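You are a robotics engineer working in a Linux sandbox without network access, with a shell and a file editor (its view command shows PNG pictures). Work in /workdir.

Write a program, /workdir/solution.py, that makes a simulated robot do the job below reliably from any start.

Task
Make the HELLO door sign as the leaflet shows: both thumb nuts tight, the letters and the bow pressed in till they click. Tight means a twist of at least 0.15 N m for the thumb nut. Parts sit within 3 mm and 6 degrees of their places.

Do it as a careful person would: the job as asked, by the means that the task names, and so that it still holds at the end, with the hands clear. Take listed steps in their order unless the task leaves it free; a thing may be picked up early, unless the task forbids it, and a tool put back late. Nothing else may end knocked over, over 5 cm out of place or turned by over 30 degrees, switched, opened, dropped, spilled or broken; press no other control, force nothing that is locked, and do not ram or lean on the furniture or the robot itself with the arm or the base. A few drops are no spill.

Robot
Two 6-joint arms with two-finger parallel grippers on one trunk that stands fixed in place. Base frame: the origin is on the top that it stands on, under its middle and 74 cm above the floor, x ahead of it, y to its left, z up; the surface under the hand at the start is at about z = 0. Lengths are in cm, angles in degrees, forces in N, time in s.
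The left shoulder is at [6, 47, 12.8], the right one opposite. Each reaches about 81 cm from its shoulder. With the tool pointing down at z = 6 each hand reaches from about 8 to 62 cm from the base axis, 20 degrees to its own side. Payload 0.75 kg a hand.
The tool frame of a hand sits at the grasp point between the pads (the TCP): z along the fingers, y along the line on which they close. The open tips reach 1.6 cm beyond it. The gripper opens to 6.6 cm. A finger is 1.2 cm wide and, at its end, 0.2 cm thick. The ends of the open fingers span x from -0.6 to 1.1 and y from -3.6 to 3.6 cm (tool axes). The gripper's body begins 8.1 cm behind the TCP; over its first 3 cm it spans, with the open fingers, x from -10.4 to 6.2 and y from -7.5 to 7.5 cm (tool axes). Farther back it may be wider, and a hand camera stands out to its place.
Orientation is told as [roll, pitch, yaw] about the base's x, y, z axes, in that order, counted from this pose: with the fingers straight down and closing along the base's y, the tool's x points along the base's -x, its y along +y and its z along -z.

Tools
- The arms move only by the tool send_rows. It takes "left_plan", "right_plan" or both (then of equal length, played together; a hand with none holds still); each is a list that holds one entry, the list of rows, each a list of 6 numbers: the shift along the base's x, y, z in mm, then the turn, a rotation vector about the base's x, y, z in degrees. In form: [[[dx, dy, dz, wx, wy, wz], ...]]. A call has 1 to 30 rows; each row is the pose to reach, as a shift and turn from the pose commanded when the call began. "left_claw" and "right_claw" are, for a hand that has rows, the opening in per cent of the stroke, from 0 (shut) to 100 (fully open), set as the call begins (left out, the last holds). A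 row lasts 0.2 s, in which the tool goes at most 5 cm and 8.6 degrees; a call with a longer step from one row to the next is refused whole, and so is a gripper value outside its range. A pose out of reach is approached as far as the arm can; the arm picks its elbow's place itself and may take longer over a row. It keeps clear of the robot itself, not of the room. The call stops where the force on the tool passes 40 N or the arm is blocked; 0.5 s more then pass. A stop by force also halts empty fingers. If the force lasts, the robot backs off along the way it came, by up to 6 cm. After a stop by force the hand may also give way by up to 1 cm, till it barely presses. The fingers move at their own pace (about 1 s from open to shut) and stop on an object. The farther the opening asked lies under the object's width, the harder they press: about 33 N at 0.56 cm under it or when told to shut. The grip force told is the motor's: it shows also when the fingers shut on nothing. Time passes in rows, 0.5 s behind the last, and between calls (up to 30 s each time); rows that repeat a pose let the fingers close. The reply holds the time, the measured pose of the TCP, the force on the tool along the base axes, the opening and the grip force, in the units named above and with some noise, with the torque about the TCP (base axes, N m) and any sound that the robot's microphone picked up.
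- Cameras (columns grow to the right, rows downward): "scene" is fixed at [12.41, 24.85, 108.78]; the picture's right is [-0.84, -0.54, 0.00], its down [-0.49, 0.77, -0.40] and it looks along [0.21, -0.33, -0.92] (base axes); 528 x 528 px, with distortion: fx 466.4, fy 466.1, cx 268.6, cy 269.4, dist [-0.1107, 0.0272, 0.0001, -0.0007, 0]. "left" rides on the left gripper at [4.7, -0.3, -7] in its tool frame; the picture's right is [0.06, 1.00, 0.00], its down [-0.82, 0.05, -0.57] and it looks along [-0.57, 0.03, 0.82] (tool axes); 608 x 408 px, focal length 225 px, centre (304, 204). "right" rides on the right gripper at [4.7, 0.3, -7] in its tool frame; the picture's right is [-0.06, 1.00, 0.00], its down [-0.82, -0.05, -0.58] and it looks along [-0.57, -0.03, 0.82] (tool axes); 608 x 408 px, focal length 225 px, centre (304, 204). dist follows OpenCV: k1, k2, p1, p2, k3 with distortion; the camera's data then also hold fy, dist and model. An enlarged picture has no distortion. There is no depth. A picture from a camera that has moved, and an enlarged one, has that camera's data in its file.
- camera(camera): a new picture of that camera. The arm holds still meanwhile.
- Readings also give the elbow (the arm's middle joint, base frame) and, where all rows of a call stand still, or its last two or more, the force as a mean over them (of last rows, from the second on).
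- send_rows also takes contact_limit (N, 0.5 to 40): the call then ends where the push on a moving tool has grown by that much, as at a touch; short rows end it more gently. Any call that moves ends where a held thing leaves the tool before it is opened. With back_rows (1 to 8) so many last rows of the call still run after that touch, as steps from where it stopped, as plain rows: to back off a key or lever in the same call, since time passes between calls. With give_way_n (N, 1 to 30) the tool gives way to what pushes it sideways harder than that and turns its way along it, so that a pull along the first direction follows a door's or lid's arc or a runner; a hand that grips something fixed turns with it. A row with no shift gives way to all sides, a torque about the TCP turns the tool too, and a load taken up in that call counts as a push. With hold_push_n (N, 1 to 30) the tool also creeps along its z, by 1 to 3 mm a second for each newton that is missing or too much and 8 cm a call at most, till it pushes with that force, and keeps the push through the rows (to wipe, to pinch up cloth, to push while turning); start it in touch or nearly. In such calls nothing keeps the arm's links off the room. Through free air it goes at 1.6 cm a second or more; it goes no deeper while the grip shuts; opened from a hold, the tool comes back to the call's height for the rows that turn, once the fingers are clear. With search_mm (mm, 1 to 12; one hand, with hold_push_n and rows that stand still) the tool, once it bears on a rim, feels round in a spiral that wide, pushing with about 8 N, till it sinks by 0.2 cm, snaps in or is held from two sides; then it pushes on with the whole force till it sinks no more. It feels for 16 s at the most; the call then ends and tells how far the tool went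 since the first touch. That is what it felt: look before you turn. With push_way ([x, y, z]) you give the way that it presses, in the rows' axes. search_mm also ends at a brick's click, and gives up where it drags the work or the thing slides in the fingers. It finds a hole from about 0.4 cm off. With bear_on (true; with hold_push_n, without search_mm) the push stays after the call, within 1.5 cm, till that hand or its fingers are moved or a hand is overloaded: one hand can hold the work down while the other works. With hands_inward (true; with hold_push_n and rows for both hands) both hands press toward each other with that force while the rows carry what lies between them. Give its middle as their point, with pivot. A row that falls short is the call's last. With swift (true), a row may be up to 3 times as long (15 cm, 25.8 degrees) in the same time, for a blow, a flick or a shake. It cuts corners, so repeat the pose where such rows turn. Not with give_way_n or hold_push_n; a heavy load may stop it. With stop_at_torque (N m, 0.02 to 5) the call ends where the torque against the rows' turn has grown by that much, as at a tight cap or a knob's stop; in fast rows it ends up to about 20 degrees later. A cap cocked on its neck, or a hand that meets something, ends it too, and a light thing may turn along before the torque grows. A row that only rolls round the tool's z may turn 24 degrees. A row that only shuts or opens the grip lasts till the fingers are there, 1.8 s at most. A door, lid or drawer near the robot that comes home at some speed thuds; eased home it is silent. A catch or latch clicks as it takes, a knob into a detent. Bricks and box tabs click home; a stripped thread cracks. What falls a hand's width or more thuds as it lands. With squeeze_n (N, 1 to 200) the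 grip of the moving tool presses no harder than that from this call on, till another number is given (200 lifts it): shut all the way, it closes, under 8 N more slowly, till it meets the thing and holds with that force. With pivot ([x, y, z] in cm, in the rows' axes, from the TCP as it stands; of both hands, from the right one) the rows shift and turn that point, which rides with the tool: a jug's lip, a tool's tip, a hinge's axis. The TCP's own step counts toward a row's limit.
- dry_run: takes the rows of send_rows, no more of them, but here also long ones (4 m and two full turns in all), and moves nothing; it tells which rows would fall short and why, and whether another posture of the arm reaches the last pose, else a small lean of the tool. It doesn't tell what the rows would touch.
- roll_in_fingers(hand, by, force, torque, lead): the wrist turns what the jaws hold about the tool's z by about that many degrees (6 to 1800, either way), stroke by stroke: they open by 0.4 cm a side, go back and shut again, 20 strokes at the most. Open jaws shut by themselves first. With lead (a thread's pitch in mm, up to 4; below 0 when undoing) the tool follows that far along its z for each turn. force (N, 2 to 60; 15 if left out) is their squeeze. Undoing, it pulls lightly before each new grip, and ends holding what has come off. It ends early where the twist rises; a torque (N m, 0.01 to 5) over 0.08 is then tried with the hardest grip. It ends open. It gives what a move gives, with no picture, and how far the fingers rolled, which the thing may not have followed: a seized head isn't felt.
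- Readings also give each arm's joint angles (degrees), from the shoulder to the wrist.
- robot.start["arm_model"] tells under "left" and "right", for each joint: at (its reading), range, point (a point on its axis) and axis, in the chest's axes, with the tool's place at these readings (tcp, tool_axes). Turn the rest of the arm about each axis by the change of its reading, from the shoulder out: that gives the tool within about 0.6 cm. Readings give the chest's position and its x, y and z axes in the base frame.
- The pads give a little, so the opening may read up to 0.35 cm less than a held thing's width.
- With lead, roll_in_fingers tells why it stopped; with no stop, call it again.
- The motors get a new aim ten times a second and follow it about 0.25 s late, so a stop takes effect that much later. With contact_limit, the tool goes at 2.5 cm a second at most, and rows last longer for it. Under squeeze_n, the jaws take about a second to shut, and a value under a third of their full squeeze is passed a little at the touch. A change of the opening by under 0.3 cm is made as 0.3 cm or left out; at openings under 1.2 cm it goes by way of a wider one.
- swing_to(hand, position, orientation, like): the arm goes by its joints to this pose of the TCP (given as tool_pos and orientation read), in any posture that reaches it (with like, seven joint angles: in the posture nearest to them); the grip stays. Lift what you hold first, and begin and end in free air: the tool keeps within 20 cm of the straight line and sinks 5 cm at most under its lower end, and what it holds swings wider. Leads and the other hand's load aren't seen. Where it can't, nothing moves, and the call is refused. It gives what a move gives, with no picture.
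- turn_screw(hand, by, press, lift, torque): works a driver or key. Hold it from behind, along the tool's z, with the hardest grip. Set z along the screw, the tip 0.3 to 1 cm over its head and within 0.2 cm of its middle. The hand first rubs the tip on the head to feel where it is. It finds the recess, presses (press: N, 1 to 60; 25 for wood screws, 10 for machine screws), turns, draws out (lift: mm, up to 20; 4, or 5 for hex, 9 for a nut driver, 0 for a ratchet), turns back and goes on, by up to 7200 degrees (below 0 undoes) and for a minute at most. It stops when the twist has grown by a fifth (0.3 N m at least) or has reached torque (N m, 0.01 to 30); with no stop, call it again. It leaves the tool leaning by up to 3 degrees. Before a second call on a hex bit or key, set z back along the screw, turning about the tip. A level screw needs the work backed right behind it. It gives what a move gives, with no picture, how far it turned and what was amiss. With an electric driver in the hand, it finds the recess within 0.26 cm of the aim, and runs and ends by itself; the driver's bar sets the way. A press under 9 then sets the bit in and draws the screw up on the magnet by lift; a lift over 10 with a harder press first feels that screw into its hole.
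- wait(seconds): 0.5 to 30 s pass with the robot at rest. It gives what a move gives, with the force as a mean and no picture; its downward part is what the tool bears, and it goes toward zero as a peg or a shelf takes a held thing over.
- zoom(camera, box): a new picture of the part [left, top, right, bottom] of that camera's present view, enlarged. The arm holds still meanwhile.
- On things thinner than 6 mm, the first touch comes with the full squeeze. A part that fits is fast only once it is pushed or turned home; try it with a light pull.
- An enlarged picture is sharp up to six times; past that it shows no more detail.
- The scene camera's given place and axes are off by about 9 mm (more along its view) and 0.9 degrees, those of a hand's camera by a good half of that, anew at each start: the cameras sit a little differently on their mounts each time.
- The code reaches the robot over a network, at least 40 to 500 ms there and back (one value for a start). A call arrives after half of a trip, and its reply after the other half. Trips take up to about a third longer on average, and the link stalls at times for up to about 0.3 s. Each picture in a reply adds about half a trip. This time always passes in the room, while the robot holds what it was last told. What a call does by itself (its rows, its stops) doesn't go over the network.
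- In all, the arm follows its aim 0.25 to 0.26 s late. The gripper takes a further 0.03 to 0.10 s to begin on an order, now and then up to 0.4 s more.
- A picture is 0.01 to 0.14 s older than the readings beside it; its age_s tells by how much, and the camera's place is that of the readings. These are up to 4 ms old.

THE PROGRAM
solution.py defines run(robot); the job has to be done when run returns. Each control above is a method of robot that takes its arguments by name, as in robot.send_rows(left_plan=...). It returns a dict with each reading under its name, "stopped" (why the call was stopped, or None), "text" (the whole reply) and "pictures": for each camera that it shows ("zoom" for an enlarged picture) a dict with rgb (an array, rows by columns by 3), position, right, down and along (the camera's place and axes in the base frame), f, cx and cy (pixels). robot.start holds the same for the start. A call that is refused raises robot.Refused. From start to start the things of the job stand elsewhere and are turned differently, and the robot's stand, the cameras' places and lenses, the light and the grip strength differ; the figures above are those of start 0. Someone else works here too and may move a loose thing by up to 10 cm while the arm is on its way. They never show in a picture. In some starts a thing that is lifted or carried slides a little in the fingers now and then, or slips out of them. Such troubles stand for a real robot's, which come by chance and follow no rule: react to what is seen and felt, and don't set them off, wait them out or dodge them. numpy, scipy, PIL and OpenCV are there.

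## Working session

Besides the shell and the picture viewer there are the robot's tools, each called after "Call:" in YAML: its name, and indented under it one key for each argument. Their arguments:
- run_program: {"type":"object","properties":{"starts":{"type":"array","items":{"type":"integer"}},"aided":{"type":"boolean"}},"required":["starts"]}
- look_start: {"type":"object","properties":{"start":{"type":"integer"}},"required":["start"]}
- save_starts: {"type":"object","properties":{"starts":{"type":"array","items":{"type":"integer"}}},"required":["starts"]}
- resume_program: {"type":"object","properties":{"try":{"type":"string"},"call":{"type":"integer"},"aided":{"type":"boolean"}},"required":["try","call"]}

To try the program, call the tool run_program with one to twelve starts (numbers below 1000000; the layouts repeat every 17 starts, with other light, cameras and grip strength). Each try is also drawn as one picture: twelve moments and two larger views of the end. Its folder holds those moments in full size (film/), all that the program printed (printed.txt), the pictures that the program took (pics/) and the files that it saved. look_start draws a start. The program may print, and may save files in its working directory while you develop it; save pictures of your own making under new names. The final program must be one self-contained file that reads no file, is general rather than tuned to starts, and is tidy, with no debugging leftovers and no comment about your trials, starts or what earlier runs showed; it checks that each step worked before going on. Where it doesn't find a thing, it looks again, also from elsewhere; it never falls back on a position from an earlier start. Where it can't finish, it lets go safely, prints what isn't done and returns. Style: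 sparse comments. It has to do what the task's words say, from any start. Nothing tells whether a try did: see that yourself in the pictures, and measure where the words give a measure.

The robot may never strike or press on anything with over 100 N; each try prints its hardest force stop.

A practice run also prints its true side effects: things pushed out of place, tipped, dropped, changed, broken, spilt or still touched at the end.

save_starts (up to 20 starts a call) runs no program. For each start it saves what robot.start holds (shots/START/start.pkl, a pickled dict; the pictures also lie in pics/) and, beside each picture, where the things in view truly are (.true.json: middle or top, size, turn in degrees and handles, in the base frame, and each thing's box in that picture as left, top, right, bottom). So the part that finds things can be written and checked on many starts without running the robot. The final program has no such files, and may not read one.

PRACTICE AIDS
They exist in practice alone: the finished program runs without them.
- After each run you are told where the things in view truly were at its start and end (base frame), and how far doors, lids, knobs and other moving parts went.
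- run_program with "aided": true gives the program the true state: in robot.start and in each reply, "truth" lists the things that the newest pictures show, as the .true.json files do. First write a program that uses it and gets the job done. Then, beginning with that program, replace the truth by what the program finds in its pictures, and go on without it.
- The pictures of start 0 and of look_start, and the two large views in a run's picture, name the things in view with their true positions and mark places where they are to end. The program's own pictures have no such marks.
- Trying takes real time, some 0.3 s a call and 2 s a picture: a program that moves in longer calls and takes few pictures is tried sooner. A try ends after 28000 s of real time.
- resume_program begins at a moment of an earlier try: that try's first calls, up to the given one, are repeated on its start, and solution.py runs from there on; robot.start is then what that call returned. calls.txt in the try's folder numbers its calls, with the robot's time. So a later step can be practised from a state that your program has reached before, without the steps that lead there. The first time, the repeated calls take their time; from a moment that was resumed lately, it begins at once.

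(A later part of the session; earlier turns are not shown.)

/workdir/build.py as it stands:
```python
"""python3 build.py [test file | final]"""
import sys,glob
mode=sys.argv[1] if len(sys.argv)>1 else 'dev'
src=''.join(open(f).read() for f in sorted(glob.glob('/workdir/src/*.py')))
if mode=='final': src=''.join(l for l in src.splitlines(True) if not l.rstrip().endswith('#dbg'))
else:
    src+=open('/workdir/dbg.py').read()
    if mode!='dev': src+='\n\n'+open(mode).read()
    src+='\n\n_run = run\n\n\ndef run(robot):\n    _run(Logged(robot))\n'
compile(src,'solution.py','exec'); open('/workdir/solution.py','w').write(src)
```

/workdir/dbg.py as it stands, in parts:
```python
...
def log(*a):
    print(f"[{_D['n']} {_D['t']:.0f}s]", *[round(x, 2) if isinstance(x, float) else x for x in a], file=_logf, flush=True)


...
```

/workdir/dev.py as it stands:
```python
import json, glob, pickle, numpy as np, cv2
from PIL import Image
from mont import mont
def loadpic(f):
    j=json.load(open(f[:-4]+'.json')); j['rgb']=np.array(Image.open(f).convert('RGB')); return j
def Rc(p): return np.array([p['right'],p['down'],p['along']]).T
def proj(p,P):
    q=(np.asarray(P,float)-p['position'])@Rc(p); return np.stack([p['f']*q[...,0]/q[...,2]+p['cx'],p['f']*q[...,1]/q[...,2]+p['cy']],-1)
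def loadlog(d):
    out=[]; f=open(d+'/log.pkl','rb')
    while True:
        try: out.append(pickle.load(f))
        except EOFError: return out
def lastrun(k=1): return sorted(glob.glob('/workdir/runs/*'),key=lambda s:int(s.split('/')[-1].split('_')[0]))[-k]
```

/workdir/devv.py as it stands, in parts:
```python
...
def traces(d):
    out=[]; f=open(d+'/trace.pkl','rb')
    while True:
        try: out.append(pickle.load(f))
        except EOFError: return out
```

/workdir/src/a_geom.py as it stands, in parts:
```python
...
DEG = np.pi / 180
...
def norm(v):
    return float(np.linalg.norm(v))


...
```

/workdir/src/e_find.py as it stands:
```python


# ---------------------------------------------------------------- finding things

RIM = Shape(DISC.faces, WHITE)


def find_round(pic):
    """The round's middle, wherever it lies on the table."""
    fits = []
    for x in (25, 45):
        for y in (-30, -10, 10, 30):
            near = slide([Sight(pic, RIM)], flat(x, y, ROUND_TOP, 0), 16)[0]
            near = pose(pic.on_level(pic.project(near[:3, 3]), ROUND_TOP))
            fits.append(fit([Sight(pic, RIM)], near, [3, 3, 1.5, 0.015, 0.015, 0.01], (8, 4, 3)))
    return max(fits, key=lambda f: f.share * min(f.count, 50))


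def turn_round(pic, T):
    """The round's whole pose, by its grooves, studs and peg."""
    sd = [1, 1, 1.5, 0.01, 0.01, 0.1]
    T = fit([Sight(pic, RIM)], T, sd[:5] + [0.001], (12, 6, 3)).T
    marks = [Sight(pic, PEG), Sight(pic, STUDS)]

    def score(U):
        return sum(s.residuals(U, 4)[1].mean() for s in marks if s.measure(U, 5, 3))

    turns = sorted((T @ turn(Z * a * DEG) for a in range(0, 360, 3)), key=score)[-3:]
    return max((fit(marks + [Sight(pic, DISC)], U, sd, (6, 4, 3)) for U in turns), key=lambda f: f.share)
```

```bash
cd /workdir
grep -h "leaflet" shots/*/pics/*.true.json -o | wc -l; python3 - <<'E'
from devv import *
for f in sorted(glob.glob('shots/*/pics/*.true.json')):
    for t in json.load(open(f))['things']:
        if 'leaflet' in t['name']: print(f.split('/')[1],t['centre'],t['size'],t['yaw'],end='; ')
print()
for d in sorted(glob.glob('runs/008_*')):
    T=[t for t in traces(d) if t[2]=='right']; E=np.array([t[-1] for t in T]); E[:,3:]/=DEG; dist=np.array([norm(t[4]-t[3]) for t in T])/DEG
    rms=lambda m:np.sqrt((E[m]**2).mean(0)).round(2)
    print(d[-7:],'long',rms(dist>15),'short',rms(dist<15),(T[-1][7]/DEG).round(2)[:,1:3].ravel())
    print('    ',[l.split('[')[1].split()[2:4][1]+':'+l.split()[4] for l in open(d+'/log.txt') if ' mount ' in l or 't round' in l], [l for l in open(d+'/log.txt') if 'stopped' in l])
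E
```

```text
3
12 [69.3, -11.4, 13.3] [42.0, 19.3, 26.5] -90.0; 12 [69.3, -11.4, 13.3] [42.0, 19.3, 26.5] -90.0; 12 [69.3, -11.4, 13.3] [42.0, 19.3, 26.5] -90.0; 
start10 long [0.19 0.11 0.53 1.11 1.08 0.19] short [0.06 0.08 0.17 0.21 0.23 0.12] [ 0.92  0.35 -1.72 -0.4 ]
     ['mount:1.0', 'round:0.98', 'round:0.99', 'round:0.96', 'mount:0.99', 'round:0.96', 'round:0.97', 'round:0.98'] []
start12 long [0.15 0.08 0.56 1.1  1.09 0.19] short [0.09 0.09 0.14 0.16 0.16 0.14] [ 0.87  0.32 -1.67 -0.37]
     ['mount:1.0', 'round:0.99', 'round:1.0', 'round:0.98', 'mount:1.0', 'round:0.91', 'round:0.97', 'round:0.97'] []
start15 long [0.2  0.16 0.44 1.24 1.02 0.19] short [0.11 0.09 0.16 0.13 0.2  0.12] [ 0.83  0.24 -1.63 -0.29]
     ['mount:0.98', 'round:0.99', 'round:0.98', 'round:0.99', 'mount:1.0', 'round:0.95', 'round:0.98', 'round:0.99'] []
_start2 long [0.11 0.17 0.48 0.96 1.03 0.2 ] short [0.11 0.1  0.15 0.11 0.19 0.09] [ 0.97  0.25 -1.77 -0.3 ]
     ['mount:0.99', 'round:0.99', 'round:0.98', 'round:0.99', 'mount:0.99', 'round:0.94', 'round:0.98', 'round:0.98'] []
_start4 long [0.14 0.19 0.4  0.79 1.02 0.1 ] short [0.09 0.07 0.13 0.21 0.25 0.18] [ 0.79  0.29 -1.59 -0.34]
     ['mount:0.98', 'round:0.98', 'round:0.99', 'round:0.99', 'mount:0.98', 'round:0.91', 'round:0.92', 'round:0.98'] []
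_start6 long [0.34 0.33 0.45 1.09 1.21 0.39] short [0.07 0.1  0.11 0.19 0.17 0.14] [ 0.97  0.49 -1.77 -0.54]
     ['mount:1.0', 'round:0.95', 'round:0.99', 'round:0.97', 'mount:1.0', 'round:0.92', 'round:0.96', 'round:0.98'] []
_start7 long [0.17 0.12 0.42 1.08 1.01 0.13] short [0.1  0.1  0.17 0.18 0.15 0.11] [ 0.91  0.43 -1.71 -0.48]
     ['mount:0.99', 'round:0.99', 'round:0.99', 'round:0.98', 'mount:1.0', 'round:0.95', 'round:0.99', 'round:0.98'] []
```

```bash
cd /workdir && ls && wc -l src/*.py dbg.py devv.py build.py && cat src/a_geom.py src/b_vision.py
```

```text
an1.py
an2.py
an3.py
build.py
dbg.py
dev.py
devv.py
exp_lib.py
exp_log.py
g_bow.py
g_bow0.py
g_finger.py
g_rest.py
g_round.py
ident.py
mont.py
pics
runs
shots
solution.py
src
start0
t1.py
v
x1.py
   78 src/a_geom.py
  268 src/b_vision.py
  140 src/c_shapes.py
  240 src/d_arm.py
   29 src/e_find.py
   83 src/f_job.py
   60 dbg.py
   78 devv.py
   10 build.py
  986 total
"""Builds the HELLO door sign: plank, thumb nuts, letters, leaf spray, bow.

Lengths are in cm, angles in radians unless named otherwise. Poses are 4 x 4 matrices.
"""
import copy

import cv2
import numpy as np
from scipy.spatial.transform import Rotation

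DEG = np.pi / 180
X, Y, Z = np.eye(3)


# ---------------------------------------------------------------- poses

def pose(t=(0, 0, 0), R=None):
    T = np.eye(4)
    T[:3, 3] = t
    if R is not None:
        T[:3, :3] = R
    return T


def rot(v):
    return cv2.Rodrigues(np.asarray(v, float))[0]


def rotvec(R):
    return Rotation.from_matrix(R[:3, :3]).as_rotvec()


def turn(v):
    return pose(R=rot(v))


def inv(T):
    return pose(-T[:3, :3].T @ T[:3, 3], T[:3, :3].T)


def apply(T, P):
    return np.asarray(P, float) @ T[:3, :3].T + T[:3, 3]


def step(v):
    return pose(v[:3], rot(v[3:]))


def gap(A, B):
    """B as seen from A: shift and rotation vector."""
    D = inv(A) @ B
    return np.r_[D[:3, 3], rotvec(D)]


def norm(v):
    return float(np.linalg.norm(v))


def unit(v):
    return np.asarray(v, float) / norm(v)


def align(a, b):
    """The least rotation that takes direction a to b."""
    axis = np.cross(a, b)
    return rot(axis / max(norm(axis), 1e-9) * np.arctan2(norm(axis), np.dot(a, b)))


def heading(T):
    return np.arctan2(T[1, 0] - T[0, 1], T[0, 0] + T[1, 1])


def flat(x, y, z, yaw):
    return pose((x, y, z), rot(Z * yaw))


def lean(T):
    return np.arccos(np.clip(abs(T[2, 2]), 0, 1))


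# ---------------------------------------------------------------- pictures and outline fitting

class Picture:
    def __init__(self, data):
        self.rgb = np.asarray(data["rgb"], np.float32)
        self.size = np.array(self.rgb.shape[1::-1])
        self.f = float(data["f"])
        self.centre = np.array([data["cx"], data["cy"]], float) - 0.5
        self.lens = np.array([[self.f, 0, self.centre[0]], [0, self.f, self.centre[1]], [0, 0, 1]])
        self.dist = np.array(data.get("dist", np.zeros(5)), float)
        if self.dist.any():
            self.rgb = cv2.undistort(self.rgb, self.lens, self.dist)
        axes = np.array([data["right"], data["down"], data["along"]], float).T
        self.given = pose(data["position"], Rotation.from_matrix(axes).as_matrix())
        self.pose = self.given
        self.smooth = cv2.GaussianBlur(self.rgb, (0, 0), 0.7)
        self.hidden = np.zeros(self.rgb.shape[:2], np.uint8)

    def pixel(self, Q):
        return self.f * Q[..., :2] / np.maximum(Q[..., 2:], 0.3) + self.centre

    def project(self, P):
        return self.pixel(apply(inv(self.pose), P))

    def ray(self, uv):
        return unit(self.pose[:3, :3] @ np.r_[(np.asarray(uv) - self.centre) / self.f, 1])

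    def on_level(self, uv, z):
        d, p = self.ray(uv), self.pose[:3, 3]
        return p + d * (z - p[2]) / d[2]

    def box_round(self, P):
        """The zoom box that holds these points, in the camera's raw picture."""
        Q = apply(inv(self.pose), P)
        uv = cv2.projectPoints(Q, np.zeros(3), np.zeros(3), self.lens, self.dist)[0][:, 0]
        half = self.size / 2 * np.clip((np.ptp(uv, axis=0) / self.size).max(), 1 / 6, 1)
        middle = np.clip((uv.min(0) + uv.max(0)) / 2, half, self.size - half)
        return [int(v) for v in np.r_[middle - half, middle + half]]

    def sees(self, uv, mask, margin=4):
        ok = np.all((uv > margin) & (uv < self.size - 1 - margin), axis=-1)
        ij = np.clip(uv, 0, self.size - 1).round().astype(int)
        return ok & (mask[ij[..., 1], ij[..., 0]] == 0)


def read(image, uv):
    uv = uv.astype(np.float32)
    return cv2.remap(image, uv[..., 0], uv[..., 1], cv2.INTER_LINEAR, borderMode=cv2.BORDER_REPLICATE)


class Shape:
    """Flat faces (each a list of rings) whose outline shows as a step in the tint given."""

    def __init__(self, faces, tint, sheets=(), lines=None, weight=1.0):
        self.tint, self.weight = np.array(tint, np.float32), weight
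        self.faces = [[np.asarray(r, float) for r in f] for f in list(faces) + list(sheets)]
        self.two_sided = np.arange(len(self.faces)) >= len(faces)
        self.lines = None if lines is None else np.asarray(lines, float)
        rings = [r for f in self.faces for r in f]
        self.a = np.concatenate(rings)
        self.b = np.concatenate([np.roll(r, -1, 0) for r in rings])
        self.owner = np.concatenate([[i] * sum(map(len, f)) for i, f in enumerate(self.faces)])
        self.normal = np.array([np.cross(f[0], np.roll(f[0], -1, 0)).sum(0) for f in self.faces])
        self.anchor = np.array([f[0].mean(0) for f in self.faces])
        middles = np.round((self.a + self.b) * 500)
        self.edge_id = np.unique(middles, axis=0, return_inverse=True)[1].ravel()
        self.middle = (self.a.min(0) + self.a.max(0)) / 2

    def facing(self, T):
        eye = inv(T)[:3, 3]
        return self.two_sided | (((eye - self.anchor) * self.normal).sum(1) > 0)

    def draw(self, mask, pic, T):
        T = inv(pic.pose) @ T
        for face, front in zip(self.faces, self.facing(T)):
            if front:
                rings = [np.clip(pic.pixel(apply(T, r)), -8000, 8000) for r in face]
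                cv2.fillPoly(mask, [(r * 8).astype(np.int32) for r in rings], 1, shift=3)
        return mask

    @staticmethod
    def spread(pic, T, a, b, spacing):
        """Points along the segments: in the shape's frame, in the picture, and the normals there."""
        n = np.ceil(np.linalg.norm(b - a, axis=1) / 1.5).astype(int)
        i = np.repeat(np.arange(len(a)), n)
        d = (b - a)[i] / n[i, None]
        a = a[i] + d * (np.arange(len(i)) - np.repeat(np.cumsum(n) - n, n))[:, None]
        qa, qb = apply(T, a), apply(T, a + d)
        ua, ub = pic.pixel(qa), pic.pixel(qb)
        length = np.linalg.norm(ub - ua, axis=1)
        near = np.all((np.maximum(ua, ub) > 0) & (np.minimum(ua, ub) < pic.size), axis=1)
        use = near & (np.minimum(qa[:, 2], qb[:, 2]) > 1)
        n = np.where(use, np.floor(length / spacing + np.arange(len(a)) * 0.618 % 1), 0).astype(int)
        i = np.repeat(np.arange(len(a)), n)
        s = (np.arange(len(i)) - np.repeat(np.cumsum(n) - n, n) + 0.5) / n[i]
        P = a[i] + d[i] * s[:, None]
        along = (ub - ua)[i] / length[i, None]
        return P, pic.pixel(apply(T, P)), along[:, ::-1] * (1, -1)

    def outline(self, pic, T, mask, spacing):
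        front = self.facing(T)[self.owner]
        first = np.flatnonzero(front)[np.unique(self.edge_id[front], return_index=True)[1]]
        P, uv, n = self.spread(pic, T, self.a[first], self.b[first], spacing)
        keep = pic.sees(uv, mask)
        P, uv, n = P[keep], uv[keep], n[keep]
        if not len(P):
            return P, uv, n
        a = pic.pixel(apply(T, self.a[front])).astype(np.float32)
        b = pic.pixel(apply(T, self.b[front])).astype(np.float32)
        starts = np.flatnonzero(np.diff(self.owner[front], prepend=-1))
        probe = np.r_[uv + 0.05 * n, uv - 0.05 * n].astype(np.float32)
        px, py = probe[:, :1], probe[:, 1:]
        rise = b[:, 1] - a[:, 1]
        slope = (b[:, 0] - a[:, 0]) / np.where(rise == 0, 1, rise)
        crossed = ((a[:, 1] > py) != (b[:, 1] > py)) & (px < a[:, 0] + (py - a[:, 1]) * slope)
        plus, minus = np.logical_xor.reduceat(crossed, starts, axis=1).any(1).reshape(2, -1)
        keep = plus != minus
        return P[keep], uv[keep], (n * np.where(plus, -1, 1)[:, None])[keep]


def profiles(pic, uv, n, reach):
    t = np.arange(-reach - 4, reach + 5.0)
    line = uv[:, None] + t[None, :, None] * n[:, None]
    side = (n[:, ::-1] * (1, -1))[:, None] * 1.5
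    colour = (read(pic.smooth, line) + read(pic.smooth, line + side) + read(pic.smooth, line - side)) / 3
    return t, line, colour


def peaks(response, sharp, t, least):
    """The three best peaks of each row: where they lie, and how much each counts."""
    inner = response[:, 1:-1]
    top = np.where((inner > response[:, :-2]) & (inner >= response[:, 2:]), inner, 0)
    k = np.argsort(-top, axis=1)[:, :3]
    rows = np.arange(len(top))[:, None]
    strength = top[rows, k]
    k = k + 1
    lo, mid, hi = (sharp[rows, k + d] for d in (-1, 0, 1))
    fine = np.clip((hi - lo) / (2 * np.maximum(2 * mid - lo - hi, 0.3 * np.abs(hi - lo) + 1e-6)), -1, 1)
    return t[k] + fine, np.where(strength > least, strength / (strength + 3 * least), 0)


def find_steps(pic, mask, uv, n, reach, tint):
    t, line, colour = profiles(pic, uv, n, reach)
    level = np.log(colour + 10) @ tint
    response = (level[:, :-4] + level[:, 1:-3] - level[:, 3:-1] - level[:, 4:]) / 2
    sharp = np.linalg.norm(colour[:, 1:-3] - colour[:, 3:-1], axis=2)
    seen = pic.sees(line, mask, 0)
    return peaks(response * (seen[:, :-4] & seen[:, 4:]), sharp, t[2:-2], 0.04)


def find_lines(pic, mask, uv, n, reach):
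    t, line, colour = profiles(pic, uv, n, reach + 2)
    level = np.log(colour.mean(2) + 10)
    core = (level[:, 3:-5] + 2 * level[:, 4:-4] + level[:, 5:-3]) / 4
    response = np.minimum(level[:, :-8], level[:, 8:]) - core
    seen = pic.sees(line, mask, 0)
    return peaks(response * (seen[:, :-8] & seen[:, 8:]), -core, t[4:-4], 0.015)


class Sight:
    """One shape in one picture; `covers` lists (shape, pose) pairs that may hide it."""

    def __init__(self, pic, shape, covers=(), offset=None):
        self.pic, self.shape = pic, shape
        self.offset = np.eye(4) if offset is None else offset
        self.mask = pic.hidden
        if covers:
            mask = np.zeros_like(pic.hidden)
            for other, T in covers:
                other.draw(mask, pic, T)
            self.mask = pic.hidden | cv2.dilate(mask, np.ones((7, 7), np.uint8))

    def measure(self, T, reach, spacing):
        pic, shape = self.pic, self.shape
        T = inv(pic.pose) @ T @ self.offset
        parts = []
        P, uv, n = shape.outline(pic, T, self.mask, spacing)
        if len(P):
            parts.append((P, uv, n) + find_steps(pic, self.mask, uv, n, reach, shape.tint))
        if shape.lines is not None:
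            P, uv, n = shape.spread(pic, T, shape.lines[:, 0], shape.lines[:, 1], spacing)
            keep = pic.sees(uv, self.mask)
            P, uv, n = P[keep], uv[keep], n[keep]
            if len(P):
                parts.append((P, uv, n) + find_lines(pic, self.mask, uv, n, reach))
        if not parts:
            return 0
        P, uv, self.n, self.found, self.strength = (np.concatenate(x) for x in zip(*parts))
        self.P = apply(self.offset, P)
        self.found = self.found + (uv * self.n).sum(1)[:, None]
        return len(P)

    def residuals(self, T, scale):
        """Misses in pixels, their weights, and their change with a step of the pose."""
        T = inv(self.pic.pose) @ T
        Q = apply(T, self.P)
        miss = self.found - (self.pic.pixel(Q) * self.n).sum(1)[:, None]
        weight = self.strength / (1 + (miss / scale) ** 2) ** 2
        rows, best = np.arange(len(Q)), weight.argmax(1)
        g = np.c_[self.n, -(self.n * Q[:, :2]).sum(1) / Q[:, 2]] * (self.pic.f / Q[:, 2:])
        g = g @ T[:3, :3]
        return miss[rows, best], weight[rows, best], np.c_[g, np.cross(self.P, g)]


class Fit:
    """A pose, the share of the outline found there, and the uncertainty (cm, rad; own axes)."""

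    def __init__(self, T, share=0.0, count=0, info=None):
        self.T, self.share, self.count = T, share, count
        self.sd = np.full(6, 9.0) if info is None else np.sqrt(np.diag(np.linalg.inv(info)))


def fit(sights, T, sd, reaches=(12, 6, 3, 3), prior=None, spacing=5):
    """Moves pose T until the outlines lie on the edges seen; sd tells how far the prior may be off."""
    prior = T if prior is None else prior
    firm = np.diag(1 / np.asarray(sd, float) ** 2)
    for reach in reaches:
        seen = [s for s in sights if s.measure(T, reach, spacing * (1.6 if reach > 4 else 1))]
        if not seen:
            return Fit(T)
        for scale in np.maximum(reach * np.array([0.8, 0.6, 0.45, 0.35]), 1.2):
            info, pull = firm.copy(), firm @ gap(T, prior)
            misses = []
            for s in seen:
                miss, weight, J = s.residuals(T, scale)
                misses.append(np.where(weight > 0, np.abs(miss), 99))
                weight = weight * s.shape.weight / scale ** 2
                info += J.T @ (J * weight[:, None])
                pull += J.T @ (weight * miss)
            T = T @ step(np.linalg.solve(info, pull))
    misses = np.concatenate(misses)
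    return Fit(T, float(np.mean(1 / (1 + (misses / 1.8) ** 4))), len(misses), info)


def slide(sights, T, span, turns=(0,), keep=1):
    """The poses near T, shifted across the view by up to span and turned about z, that suit the picture best."""
    pic = sights[0].pic
    centre = sights[0].shape.middle
    depth = apply(inv(pic.pose) @ T, centre)[2]
    reach = span * pic.f / depth
    shrink = max(1.0, reach / 22)
    small = cv2.resize(pic.rgb, None, fx=1 / shrink, fy=1 / shrink, interpolation=cv2.INTER_AREA)
    small = np.log(cv2.GaussianBlur(small, (0, 0), 1.0) + 10)
    cover = cv2.resize(sights[0].mask.astype(np.float32), small.shape[1::-1], interpolation=cv2.INTER_AREA)
    clear = cv2.dilate(cover, np.ones((5, 5), np.uint8)) < 0.1
    slopes = []
    for s in sights:
        level = small @ s.shape.tint
        g = np.dstack([cv2.Sobel(level, cv2.CV_32F, 1, 0), cv2.Sobel(level, cv2.CV_32F, 0, 1)]) * clear[..., None]
        slopes.append(np.pad(g / (np.linalg.norm(g, axis=2, keepdims=True) + 0.25), ((1, 1), (1, 1), (0, 0))))
    axis = np.arange(-round(reach / shrink), round(reach / shrink) + 1)
    shifts = np.stack(np.meshgrid(axis, axis), -1).reshape(-1, 2)
    found = []
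    for angle in turns:
        U = T @ pose(centre) @ turn(Z * angle) @ pose(-centre)
        score, count = np.zeros(len(shifts)), 1
        for s, g in zip(sights, slopes):
            _, uv, n = s.shape.outline(pic, inv(pic.pose) @ U @ s.offset, np.zeros_like(s.mask), max(6, 2 * shrink))
            if len(uv):
                seen = read(g, (uv[None] + 0.5) / shrink + 0.5 + shifts[:, None])
                score += (np.maximum(-(seen * n).sum(2), 0) ** 2).sum(1)
                count += len(uv)
        best = score.argmax()
        move = pic.pose[:3, :3] @ np.r_[shifts[best] * shrink * depth / pic.f, 0]
        found.append((score[best] / count, pose(move) @ U))
    return [U for _, U in sorted(found, key=lambda f: -f[0])[:keep]]
```

```bash
cd /workdir && cat src/c_shapes.py src/d_arm.py
```

```text
# ---------------------------------------------------------------- the parts (x reads along the sign, y up the sign)

PINK, BROWN, WHITE = (0.6, -1.2, 0.6), (0.8, -1.3, 0.3), (-0.3, 0.1, 0.6)
GREEN, YELLOW, DARK = (-1.1, 0.9, 0.0), (0.45, 0.35, -0.8), (-0.3, -0.3, -0.1)
WOOD = (0.3, 0.0, -0.7)


def level_ring(ring, z):
    return np.c_[ring, np.full(len(ring), z)]


def walls(lower, upper):
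    return [[[lower[i - 1], lower[i], upper[i], upper[i - 1]]] for i in range(len(lower))]


def prism(ring, z0, z1, holes=()):
    """Faces of an upright prism; ring and holes run anticlockwise."""
    rings = [np.array(ring, float)] + [np.array(h, float)[::-1] for h in holes]
    faces = [[level_ring(r, z1) for r in rings], [level_ring(r[::-1], z0) for r in rings]]
    for r in rings:
        faces += walls(level_ring(r, z0), level_ring(r, z1))
    return faces


def lathe(profile, sides, at=(0, 0)):
    """Faces of a turned body, from (radius, z) pairs going up."""
    rings = [level_ring(circle(r, sides) + at, z) for r, z in profile]
    faces = [[rings[-1]], [rings[0][::-1]]]
    for lower, upper in zip(rings, rings[1:]):
        faces += walls(lower, upper)
    return faces


def circle(radius, sides):
    a = np.arange(sides) * 2 * np.pi / sides
    return radius * np.c_[np.cos(a), np.sin(a)]


def box(w, h, cut=0.0):
    w, h = w / 2, h / 2
    half = [(w - cut, -h), (w, cut - h), (w, h - cut), (w - cut, h)] if cut else [(w, -h), (w, h)]
    return np.r_[half, -np.array(half)]


def grown(ring, by):
    ring = np.array(ring, float)
    d = np.roll(ring, -1, 0) - ring
    n = d[:, ::-1] * (1, -1) / np.linalg.norm(d, axis=1)[:, None]
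    before = np.roll(n, 1, 0)
    return ring + by * (n + before) / (1 + (n * before).sum(1))[:, None]


def strip(a, b):
    return [[[a[i], a[i + 1], b[i + 1], b[i]]] for i in range(len(a) - 1)]


def mirrored(sheets, axis):
    return sheets + [[np.array(f[0]) * (1 - 2 * axis)] for f in sheets]


BOARD_TOP, ROUND_TOP, ROUND_RADIUS = 0.9, 2.1, 15.4
STUD_X, STUD_Y, STUD_TOP, PEG_Y, PEG_TOP = 13.1, -2.0, 2.1, 8.5, 1.8
PLANK_TOP, POCKET_DEPTH, LETTER_PITCH, LETTER_TOP = 1.2, 0.44, 4.2, 1.7
NUT_TOP, THREAD_PITCH_MM, HUB_TOP, BOW_TOP = 2.2, 0.8, 1.55, 3.72

H_HALF = np.array([(-1.8, -2.2), (-0.75, -2.2), (-0.75, -0.525), (0.75, -0.525), (0.75, -2.2), (1.8, -2.2)])
E_HALF = np.array([(-1.8, -2.2), (1.8, -2.2), (1.8, -1.3), (-0.75, -1.3), (-0.75, -0.45), (1.3, -0.45)])
GLYPHS = {"H": np.r_[H_HALF, -H_HALF],
          "E": np.r_[E_HALF, E_HALF[::-1] * (1, -1)],
          "L": np.array([(-1.8, -2.2), (1.8, -2.2), (1.8, -1.15), (-0.75, -1.15), (-0.75, 2.2), (-1.8, 2.2)]),
          "O": box(3.6, 4.4, 0.9)}


def letter_shape(name):
    return Shape(prism(GLYPHS[name], 0, LETTER_TOP, [box(1.5, 2.3, 0.3)] if name == "O" else []), PINK)


def plank_shape():
    ring = box(29.6, 5.8)
    pockets = [(grown(GLYPHS[name], 0.06) + ((i - 2) * LETTER_PITCH, 0))[::-1] for i, name in enumerate("HELLO")]
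    faces = [[level_ring(r, PLANK_TOP) for r in [ring] + pockets]]
    faces += walls(level_ring(ring, 0), level_ring(ring, PLANK_TOP))
    for r in pockets:
        faces += walls(level_ring(r, PLANK_TOP - POCKET_DEPTH), level_ring(r, PLANK_TOP))
    return Shape(faces, BROWN)


def leaf_shape():
    half = np.array([(0, 0), (0.156, 0.213), (0.447, 0.329), (0.747, 0.246), (1, 0)])
    blade = np.r_[half, half[-2:0:-1] * (1, -1)]
    leaves = [[np.c_[3 * blade @ rot(Z * angle)[:2, :2].T + (x, 0), 0.5 + 0.12 * blade[:, 0]]]
              for x, angle in ((6.42, 0), (5.63, 0.741), (3.81, 0.941), (1.87, 1.1))]
    stem = [[level_ring(box(14, 0.3), 0.5)]]
    sheets = stem + mirrored(leaves[:1] + mirrored(leaves[1:], Y), X)
    return Shape(prism(box(2.55, 2.55), 0, HUB_TOP, [box(1.47, 1.47)]), GREEN, sheets)


def bow_shape():
    """The origin is at the tip of the pin."""
    rings = [level_ring(box(1.69 - inset, 1.9 - inset, 0.28), z)
             for inset, z in ((0.32, 1.92), (0, 2.13), (0, 3.51), (0.32, BOW_TOP))]
    knot = [[rings[-1]], [rings[0][::-1]]] + sum((walls(a, b) for a, b in zip(rings, rings[1:])), [])
    x = np.array([0.6, 2.53, 3.57, 4.23, 4.6, 4.37, 3.62, 2.57, 0.6])
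    z = np.array([2.81, 3.6, 3.84, 3.6, 2.99, 2.19, 1.87, 2.12, 2.93])
    loop = strip(np.c_[x, -0.515 - 0.1835 * x, z], np.c_[x, 0.442 + 0.379 * x, z])
    inner = [(0.1, -0.8, 2.6), (0.46, -2, 2.24), (0.9, -3.2, 2.4), (1.38, -4.49, 2.44)]
    outer = [(0.83, -0.6, 2.61), (1.69, -1.7, 2.25), (2.52, -2.7, 2.35), (3.37, -3.74, 2.45)]
    tail = strip(inner[:3], outer[:3]) + [[inner[2:] + [(2.36, -3.56, 2.31)] + outer[:1:-1]]]
    return Shape(knot, YELLOW, mirrored(loop + tail, X))


def nut_shape():
    return Shape(lathe([(0.8, 0), (0.8, 0.25), (1.3, 0.26), (1.3, 1.72), (0.85, NUT_TOP)], 16), YELLOW)


def round_shapes():
    grooves = [[(side * (np.sqrt(ROUND_RADIUS ** 2 - y * y) - 0.7), y, 0) for side in (-1, 1)]
               for y in (11.5, 7, 2.5, -6.5, -11)]
    stud = [(0.26, 0), (0.26, STUD_TOP - 0.12), (0.17, STUD_TOP)]
    return (Shape([[level_ring(circle(ROUND_RADIUS, 96), 0)]], WHITE, lines=grooves),
            Shape(lathe(stud, 12, (-STUD_X, STUD_Y)) + lathe(stud, 12, (STUD_X, STUD_Y)), DARK),
            Shape(prism(box(1.35, 1.35) + (0, PEG_Y), 0, PEG_TOP), WOOD))


BLADE = np.array([(-2.3, 0.607, -4.4), (-0.128, 0, 1.6), (0.858, 0, 1.6), (0.858, 0.174, 1.6), (1.81, 2.435, -3.3),
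                  (1.77, 9, -3.45), (-2.3, 9, -4.4)])
KNUCKLE = np.array([(-2.3, 0.6, -4.4), (3.08, 0.45, -5.22), (3.08, 9, -5.22), (-2.3, 9, -4.4)])
PALM = np.array([(-2.3, -9, -4.4), (-2.3, 9, -4.4), (-2.3, 9, -8), (-2.3, -9, -8)])


def finger_shape(opening, whole=False):
    sheets = mirrored([[ring + Y * opening / 2] for ring in ([BLADE, KNUCKLE] if whole else [BLADE])], Y)
    return Shape([], DARK, sheets + ([[PALM]] if whole else []))


DISC, STUDS, PEG = round_shapes()
SHAPES = {"plank": plank_shape(), "nut": nut_shape(), "leaf": leaf_shape(), "bow": bow_shape(),
          **{name: letter_shape(name) for name in GLYPHS}}


# ---------------------------------------------------------------- the arms

JOINTS = [0, 1, 3, 4, 5, 6]
STIFFNESS = np.array([90.0, 90, 140, 35, 55, 10])  # N m per rad
DOWN = np.diag([-1.0, 1, -1])
STROKE, TIP, WRIST = 6.6, 1.6, 20.0


def tool_down(at, yaw):
    return pose(at, rot(Z * yaw) @ DOWN)


def raised(T, by):
    return pose(Z * by) @ T


class Arm:
    """One arm with its camera. Poses given and taken are true ones; joint angles are as read."""

    def __init__(self, robot, side):
        self.robot, self.side = robot, side
        model, chest = robot.start["arm_model"][side], np.array(robot.start["chest position"])
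        self.zero = np.array(model["at"])[JOINTS] * DEG
        self.limits = np.array(model["range"])[JOINTS] * DEG
        self.points = np.array(model["point"])[JOINTS] + chest
        self.axes = np.array([unit(model["axis"][j]) for j in JOINTS])
        self.home = pose(np.array(model["tcp"]) + chest, Rotation.from_matrix(np.array(model["tool_axes"]).T).as_matrix())
        self.shoulder = self.points[1]
        self.offsets, self.shift = np.zeros(6), np.zeros(3)
        self.sightings = []
        self.lag = np.array([[0.11, 0.7, 0.4, 0.1, 0.3, 0.15], [-0.11, -1.5, -0.45, -0.1, -0.15, -0.15]]) * DEG
        self.note(robot.start)
        self.doubt = np.array([np.diag([0, (0.15 * band) ** 2]) for band in self.lag[0] - self.lag[1]])
        self.lose_aim()
        self.nominal_mount = inv(self.chain(self.q)[0]) @ Picture(robot.start["pictures"][side]).given
        self.mount = self.nominal_mount
        self.heard = ""

    def chain(self, q):
        R, t, axes, points = np.eye(3), np.zeros(3), np.empty((6, 3)), np.empty((6, 3))
        for j in range(6):
            axes[j], points[j] = R @ self.axes[j], R @ self.points[j] + t
            R = R @ rot(self.axes[j] * (q[j] - self.zero[j]))
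            t = points[j] - R @ self.points[j]
        T = pose(t, R) @ self.home
        return T, np.r_[np.cross(axes, T[:3, 3] - points).T, axes.T]

    def invert(self, T, q):
        for _ in range(25):
            now, J = self.chain(q)
            miss = np.r_[T[:3, 3] - now[:3, 3], cv2.Rodrigues(T[:3, :3] @ now[:3, :3].T)[0].ravel()]
            if np.abs(miss).max() < 1e-4:
                return q
            change = np.linalg.solve(J.T @ J + 1e-5 * np.eye(6), J.T @ miss)
            q = q + change / max(1, np.abs(change).max() / 0.5)
        return None

    def place(self, q):
        return pose(self.shift) @ self.chain(q + self.offsets)[0]

    @property
    def tool(self):
        return self.place(self.q)

    def solve(self, T, near=None):
        """Joint angles for a pose, or None where it is out of comfortable reach."""
        T = pose(-self.shift) @ T
        out = apply(T, -Z * WRIST) - self.shoulder
        if norm(out) > 59.0:
            return None
        seed = near
        if near is None:
            seed = np.array([np.arctan2(out[1], out[0]), 0.2, 1.3, 0, 1.5, 0])
            seed[5] = rotvec(inv(self.chain(seed)[0]) @ T)[2] * np.sign(self.axes[5] @ self.home[:3, 2])
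        q = self.invert(T, seed)
        if q is None:
            return None
        q = q - self.offsets
        if near is None:
            q[5] = (q[5] + np.pi) % (2 * np.pi) - np.pi
        margin = (4 if near is None else 1) * DEG
        return q if np.all((q > self.limits[:, 0] + margin) & (q < self.limits[:, 1] - margin)) else None

    def note(self, reply):
        get = lambda name: reply[f"{self.side}_{name}"]
        read_pose = pose(get("tool_pos"), Rotation.from_euler("xyz", get("orientation"), degrees=True).as_matrix() @ DOWN)
        angles = np.array(get("joint angles"))[JOINTS] * DEG
        q = self.invert(read_pose, angles)
        self.q = angles if q is None else q
        self.opening = get("opening")
        self.force = np.array(reply.get(f"{self.side}_mean force", get("ft_force")))
        self.torque = np.array(get("wrist_torque"))

    def strain(self):
        """How far the joints' aims lie from the joints, by the motors' torque."""
        T, J = self.chain(self.q)
        at_wrist = J[:3] + np.cross(J[3:].T, -T[:3, 2] * WRIST).T
        return -(at_wrist.T @ self.force / 100 + J[3:].T @ self.torque) / STIFFNESS

    def call(self, name, **args):
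        reply = getattr(self.robot, name)(**args)
        self.note(reply)
        self.heard += reply["text"].lower()
        return reply

    def play(self, aims, opening=None, **extra):
        """Sends joint aims as rows. Tells whether all of them ran."""
        poses = [self.chain(self.aim)[0]]
        for aim in aims:
            A, B = poses[-1], self.chain(aim)[0]
            move, spin = B[:3, 3] - A[:3, 3], rotvec(B[:3, :3] @ A[:3, :3].T)
            n = int(max(norm(move) / 4.8, norm(spin) / (8.3 * DEG))) + 1
            poses += [pose(A[:3, 3] + move * k / n, rot(spin * k / n) @ A[:3, :3]) for k in range(1, n + 1)]
        if opening is not None:
            extra[self.side + "_claw"] = float(np.clip(opening / STROKE * 100, 0, 100))
        while len(poses) > 1:
            A = poses[0]
            rows = [np.r_[(B[:3, 3] - A[:3, 3]) * 10, rotvec(B[:3, :3] @ A[:3, :3].T) / DEG] for B in poses[1:31]]
            far = [k for k, row in enumerate(rows) if norm(row[3:]) > 165]
            rows = rows[:far[0]] if far else rows
            reply = self.call("send_rows", **{self.side + "_plan": [np.round(rows, 3).tolist()]}, **extra)
            poses = poses[len(rows):]
            if reply["stopped"] or any("out of reach" in key for key in reply):
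                log("stopped", self.side, reply["stopped"], [key for key in reply if "out of reach" in key])  #dbg
                self.lose_aim()
                return False
        self.aim = np.array(aims[-1])
        return True

    def follow(self, path, opening=None, **extra):
        """Goes along joint angles. Each aim leads its joint by the friction's lag, and lets go of it at the end."""
        begin, aims, way = self.q, [], np.zeros(6)
        for before, q in zip([begin] + path, path):
            way = np.where(np.abs(q - before) > 0.02 * DEG, np.sign(q - before), way)
            aims.append(q + self.lag[0] * (way > 0) + self.lag[1] * (way < 0))
        done = self.play(aims + aims[-1:] * 2 + path[-1:], opening, **extra)
        if done:
            trace("follow", self.side, begin, path[-1], self.q, way, self.lag.copy(), gap(self.place(path[-1]), self.tool))  #dbg
            self.learn(way, self.q - path[-1], norm(path[-1] - begin))
        return done

    def learn(self, way, beyond, distance):
        """Shares each joint's miss between its aim, as we reckon it, and its friction."""
        for j in np.flatnonzero(way):
            doubt = self.doubt[j] + np.diag([(0.03 * DEG + 0.015 * distance) ** 2, (0.01 * DEG) ** 2])
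            sense = np.array([1, -way[j]])
            gain = doubt @ sense / (sense @ doubt @ sense + (0.13 * DEG) ** 2)
            self.doubt[j] = doubt - np.outer(gain, sense @ doubt)
            self.aim[j] += gain[0] * beyond[j]
            self.lag[:, j] = np.maximum(np.abs(self.lag[:, j]) + gain[1] * beyond[j], 0) * (1, -1)

    def lose_aim(self):
        self.aim = self.q + self.strain()
        self.doubt[:, 0, 0] += (0.6 * DEG) ** 2

    def swing(self, T, opening=None, pace=1.0):
        """Moves through free air by the joints."""
        goal = self.solve(T)
        if goal is None:
            return False
        samples = [self.place(self.q + (goal - self.q) * s) for s in np.linspace(0, 1, 9)]
        moves = np.array([gap(A, B) for A, B in zip(samples, samples[1:])])
        n = int(8 * max(np.linalg.norm(moves[:, :3], axis=1).max() / 4, np.linalg.norm(moves[:, 3:], axis=1).max() / 0.13) / pace) + 2
        marks = np.minimum(np.arange(1, n + 1) / (n - 0.7), 1)
        return self.follow([self.q + (goal - self.q) * s for s in marks], opening)

    def line(self, T, opening=None, pace=1.0, **extra):
        A, q, path = self.tool, self.q, []
        move = gap(A, T)
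        n = int(max(norm(move[:3]) / 2.5, norm(move[3:]) / 0.11) / pace) + 1
        for k in range(1, n + 1):
            q = self.solve(A @ step(move * k / n), q)
            if q is None:
                return False
            path.append(q)
        return self.follow(path, opening, **extra)

    def settle(self, T, within=0.08, tries=4):
        for _ in range(tries):
            miss = gap(self.tool, T)
            if max(norm(miss[:2]), abs(miss[2]) / 2, 6 * norm(miss[3:])) < within:
                return True
            self.line(T)
        return norm(gap(self.tool, T)[:3]) < 3 * within

    def grip(self, opening, **extra):
        self.play([self.aim] * 2, opening, **extra)

    def picture(self, box=None):
        """A picture whose pose is the camera's true one, with the fingers masked."""
        if box is None:
            pic = Picture(self.robot.camera(camera=self.side)["pictures"][self.side])
        else:
            pic = Picture(self.robot.zoom(camera=self.side, box=box)["pictures"]["zoom"])
        q = self.invert(pic.given @ inv(self.nominal_mount), self.q)
        self.q = pic.q = self.q if q is None else q
        pic.opening = self.opening
        return self.locate_camera(pic)

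    def locate_camera(self, pic):
        pic.tool = self.place(pic.q)
        pic.pose = pic.tool @ self.mount
        mask = finger_shape(pic.opening, True).draw(np.zeros_like(pic.hidden), pic, pic.tool)
        grow = 2 * int(pic.f / 80) + 3
        pic.hidden = cv2.dilate(mask, np.ones((grow, grow), np.uint8))
        return pic

    def calibrate_mount(self, pics):
        """Finds where the camera sits on the hand from the fingers' outline."""
        sights = []
        for original in pics:
            pic = copy.copy(original)
            pic.rgb = np.maximum(pic.rgb, 0.36 * np.percentile(pic.rgb, 80))
            pic.smooth, pic.pose = cv2.GaussianBlur(pic.rgb, (0, 0), 0.7), self.nominal_mount
            pic.hidden = np.ones_like(pic.hidden)
            half = int(pic.opening * 16 + 90)
            pic.hidden[:330, pic.size[0] // 2 - half:pic.size[0] // 2 + half] = 0
            sights.append(Sight(pic, finger_shape(pic.opening)))
        sd = [0.6, 0.6, 0.9, 0.008, 0.008, 0.008]
        best = max((fit(sights, slide(sights[:1], pose(self.nominal_mount[:3, 2] * depth), 1.5)[0], sd,
                        (10, 6, 3, 3), np.eye(4)) for depth in (-2.2, -1.1, 0, 1.1, 2.2)), key=lambda f: f.share)
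        if best.share > 0.6:
            self.mount = inv(best.T) @ self.nominal_mount
        return best.share

    def calibrate_joints(self, pic, seen, known):
        """Refines the joints' zero errors from a thing seen at one pose and known to be at another."""
        self.sightings.append((pic.q, known @ inv(seen) @ pic.tool))
        noise = np.r_[[0.07] * 3, [0.25 * DEG] * 3]
        spread = np.r_[np.array([1.2, 0.5, 0.5, 3, 3, 3]) * DEG, 2, 2, 0.3]
        for _ in range(3):
            rows, misses = [np.diag(1 / spread)], [-np.r_[self.offsets, self.shift] / spread]
            for q, T in self.sightings:
                now, J = self.chain(q + self.offsets)
                rows.append(np.c_[J, np.eye(6, 3)] / noise[:, None])
                misses.append(np.r_[T[:3, 3] - now[:3, 3] - self.shift, rotvec(T[:3, :3] @ now[:3, :3].T)] / noise)
            change = np.linalg.lstsq(np.concatenate(rows), np.concatenate(misses), rcond=None)[0]
            self.offsets, self.shift = self.offsets + change[:6], self.shift + change[6:]
```

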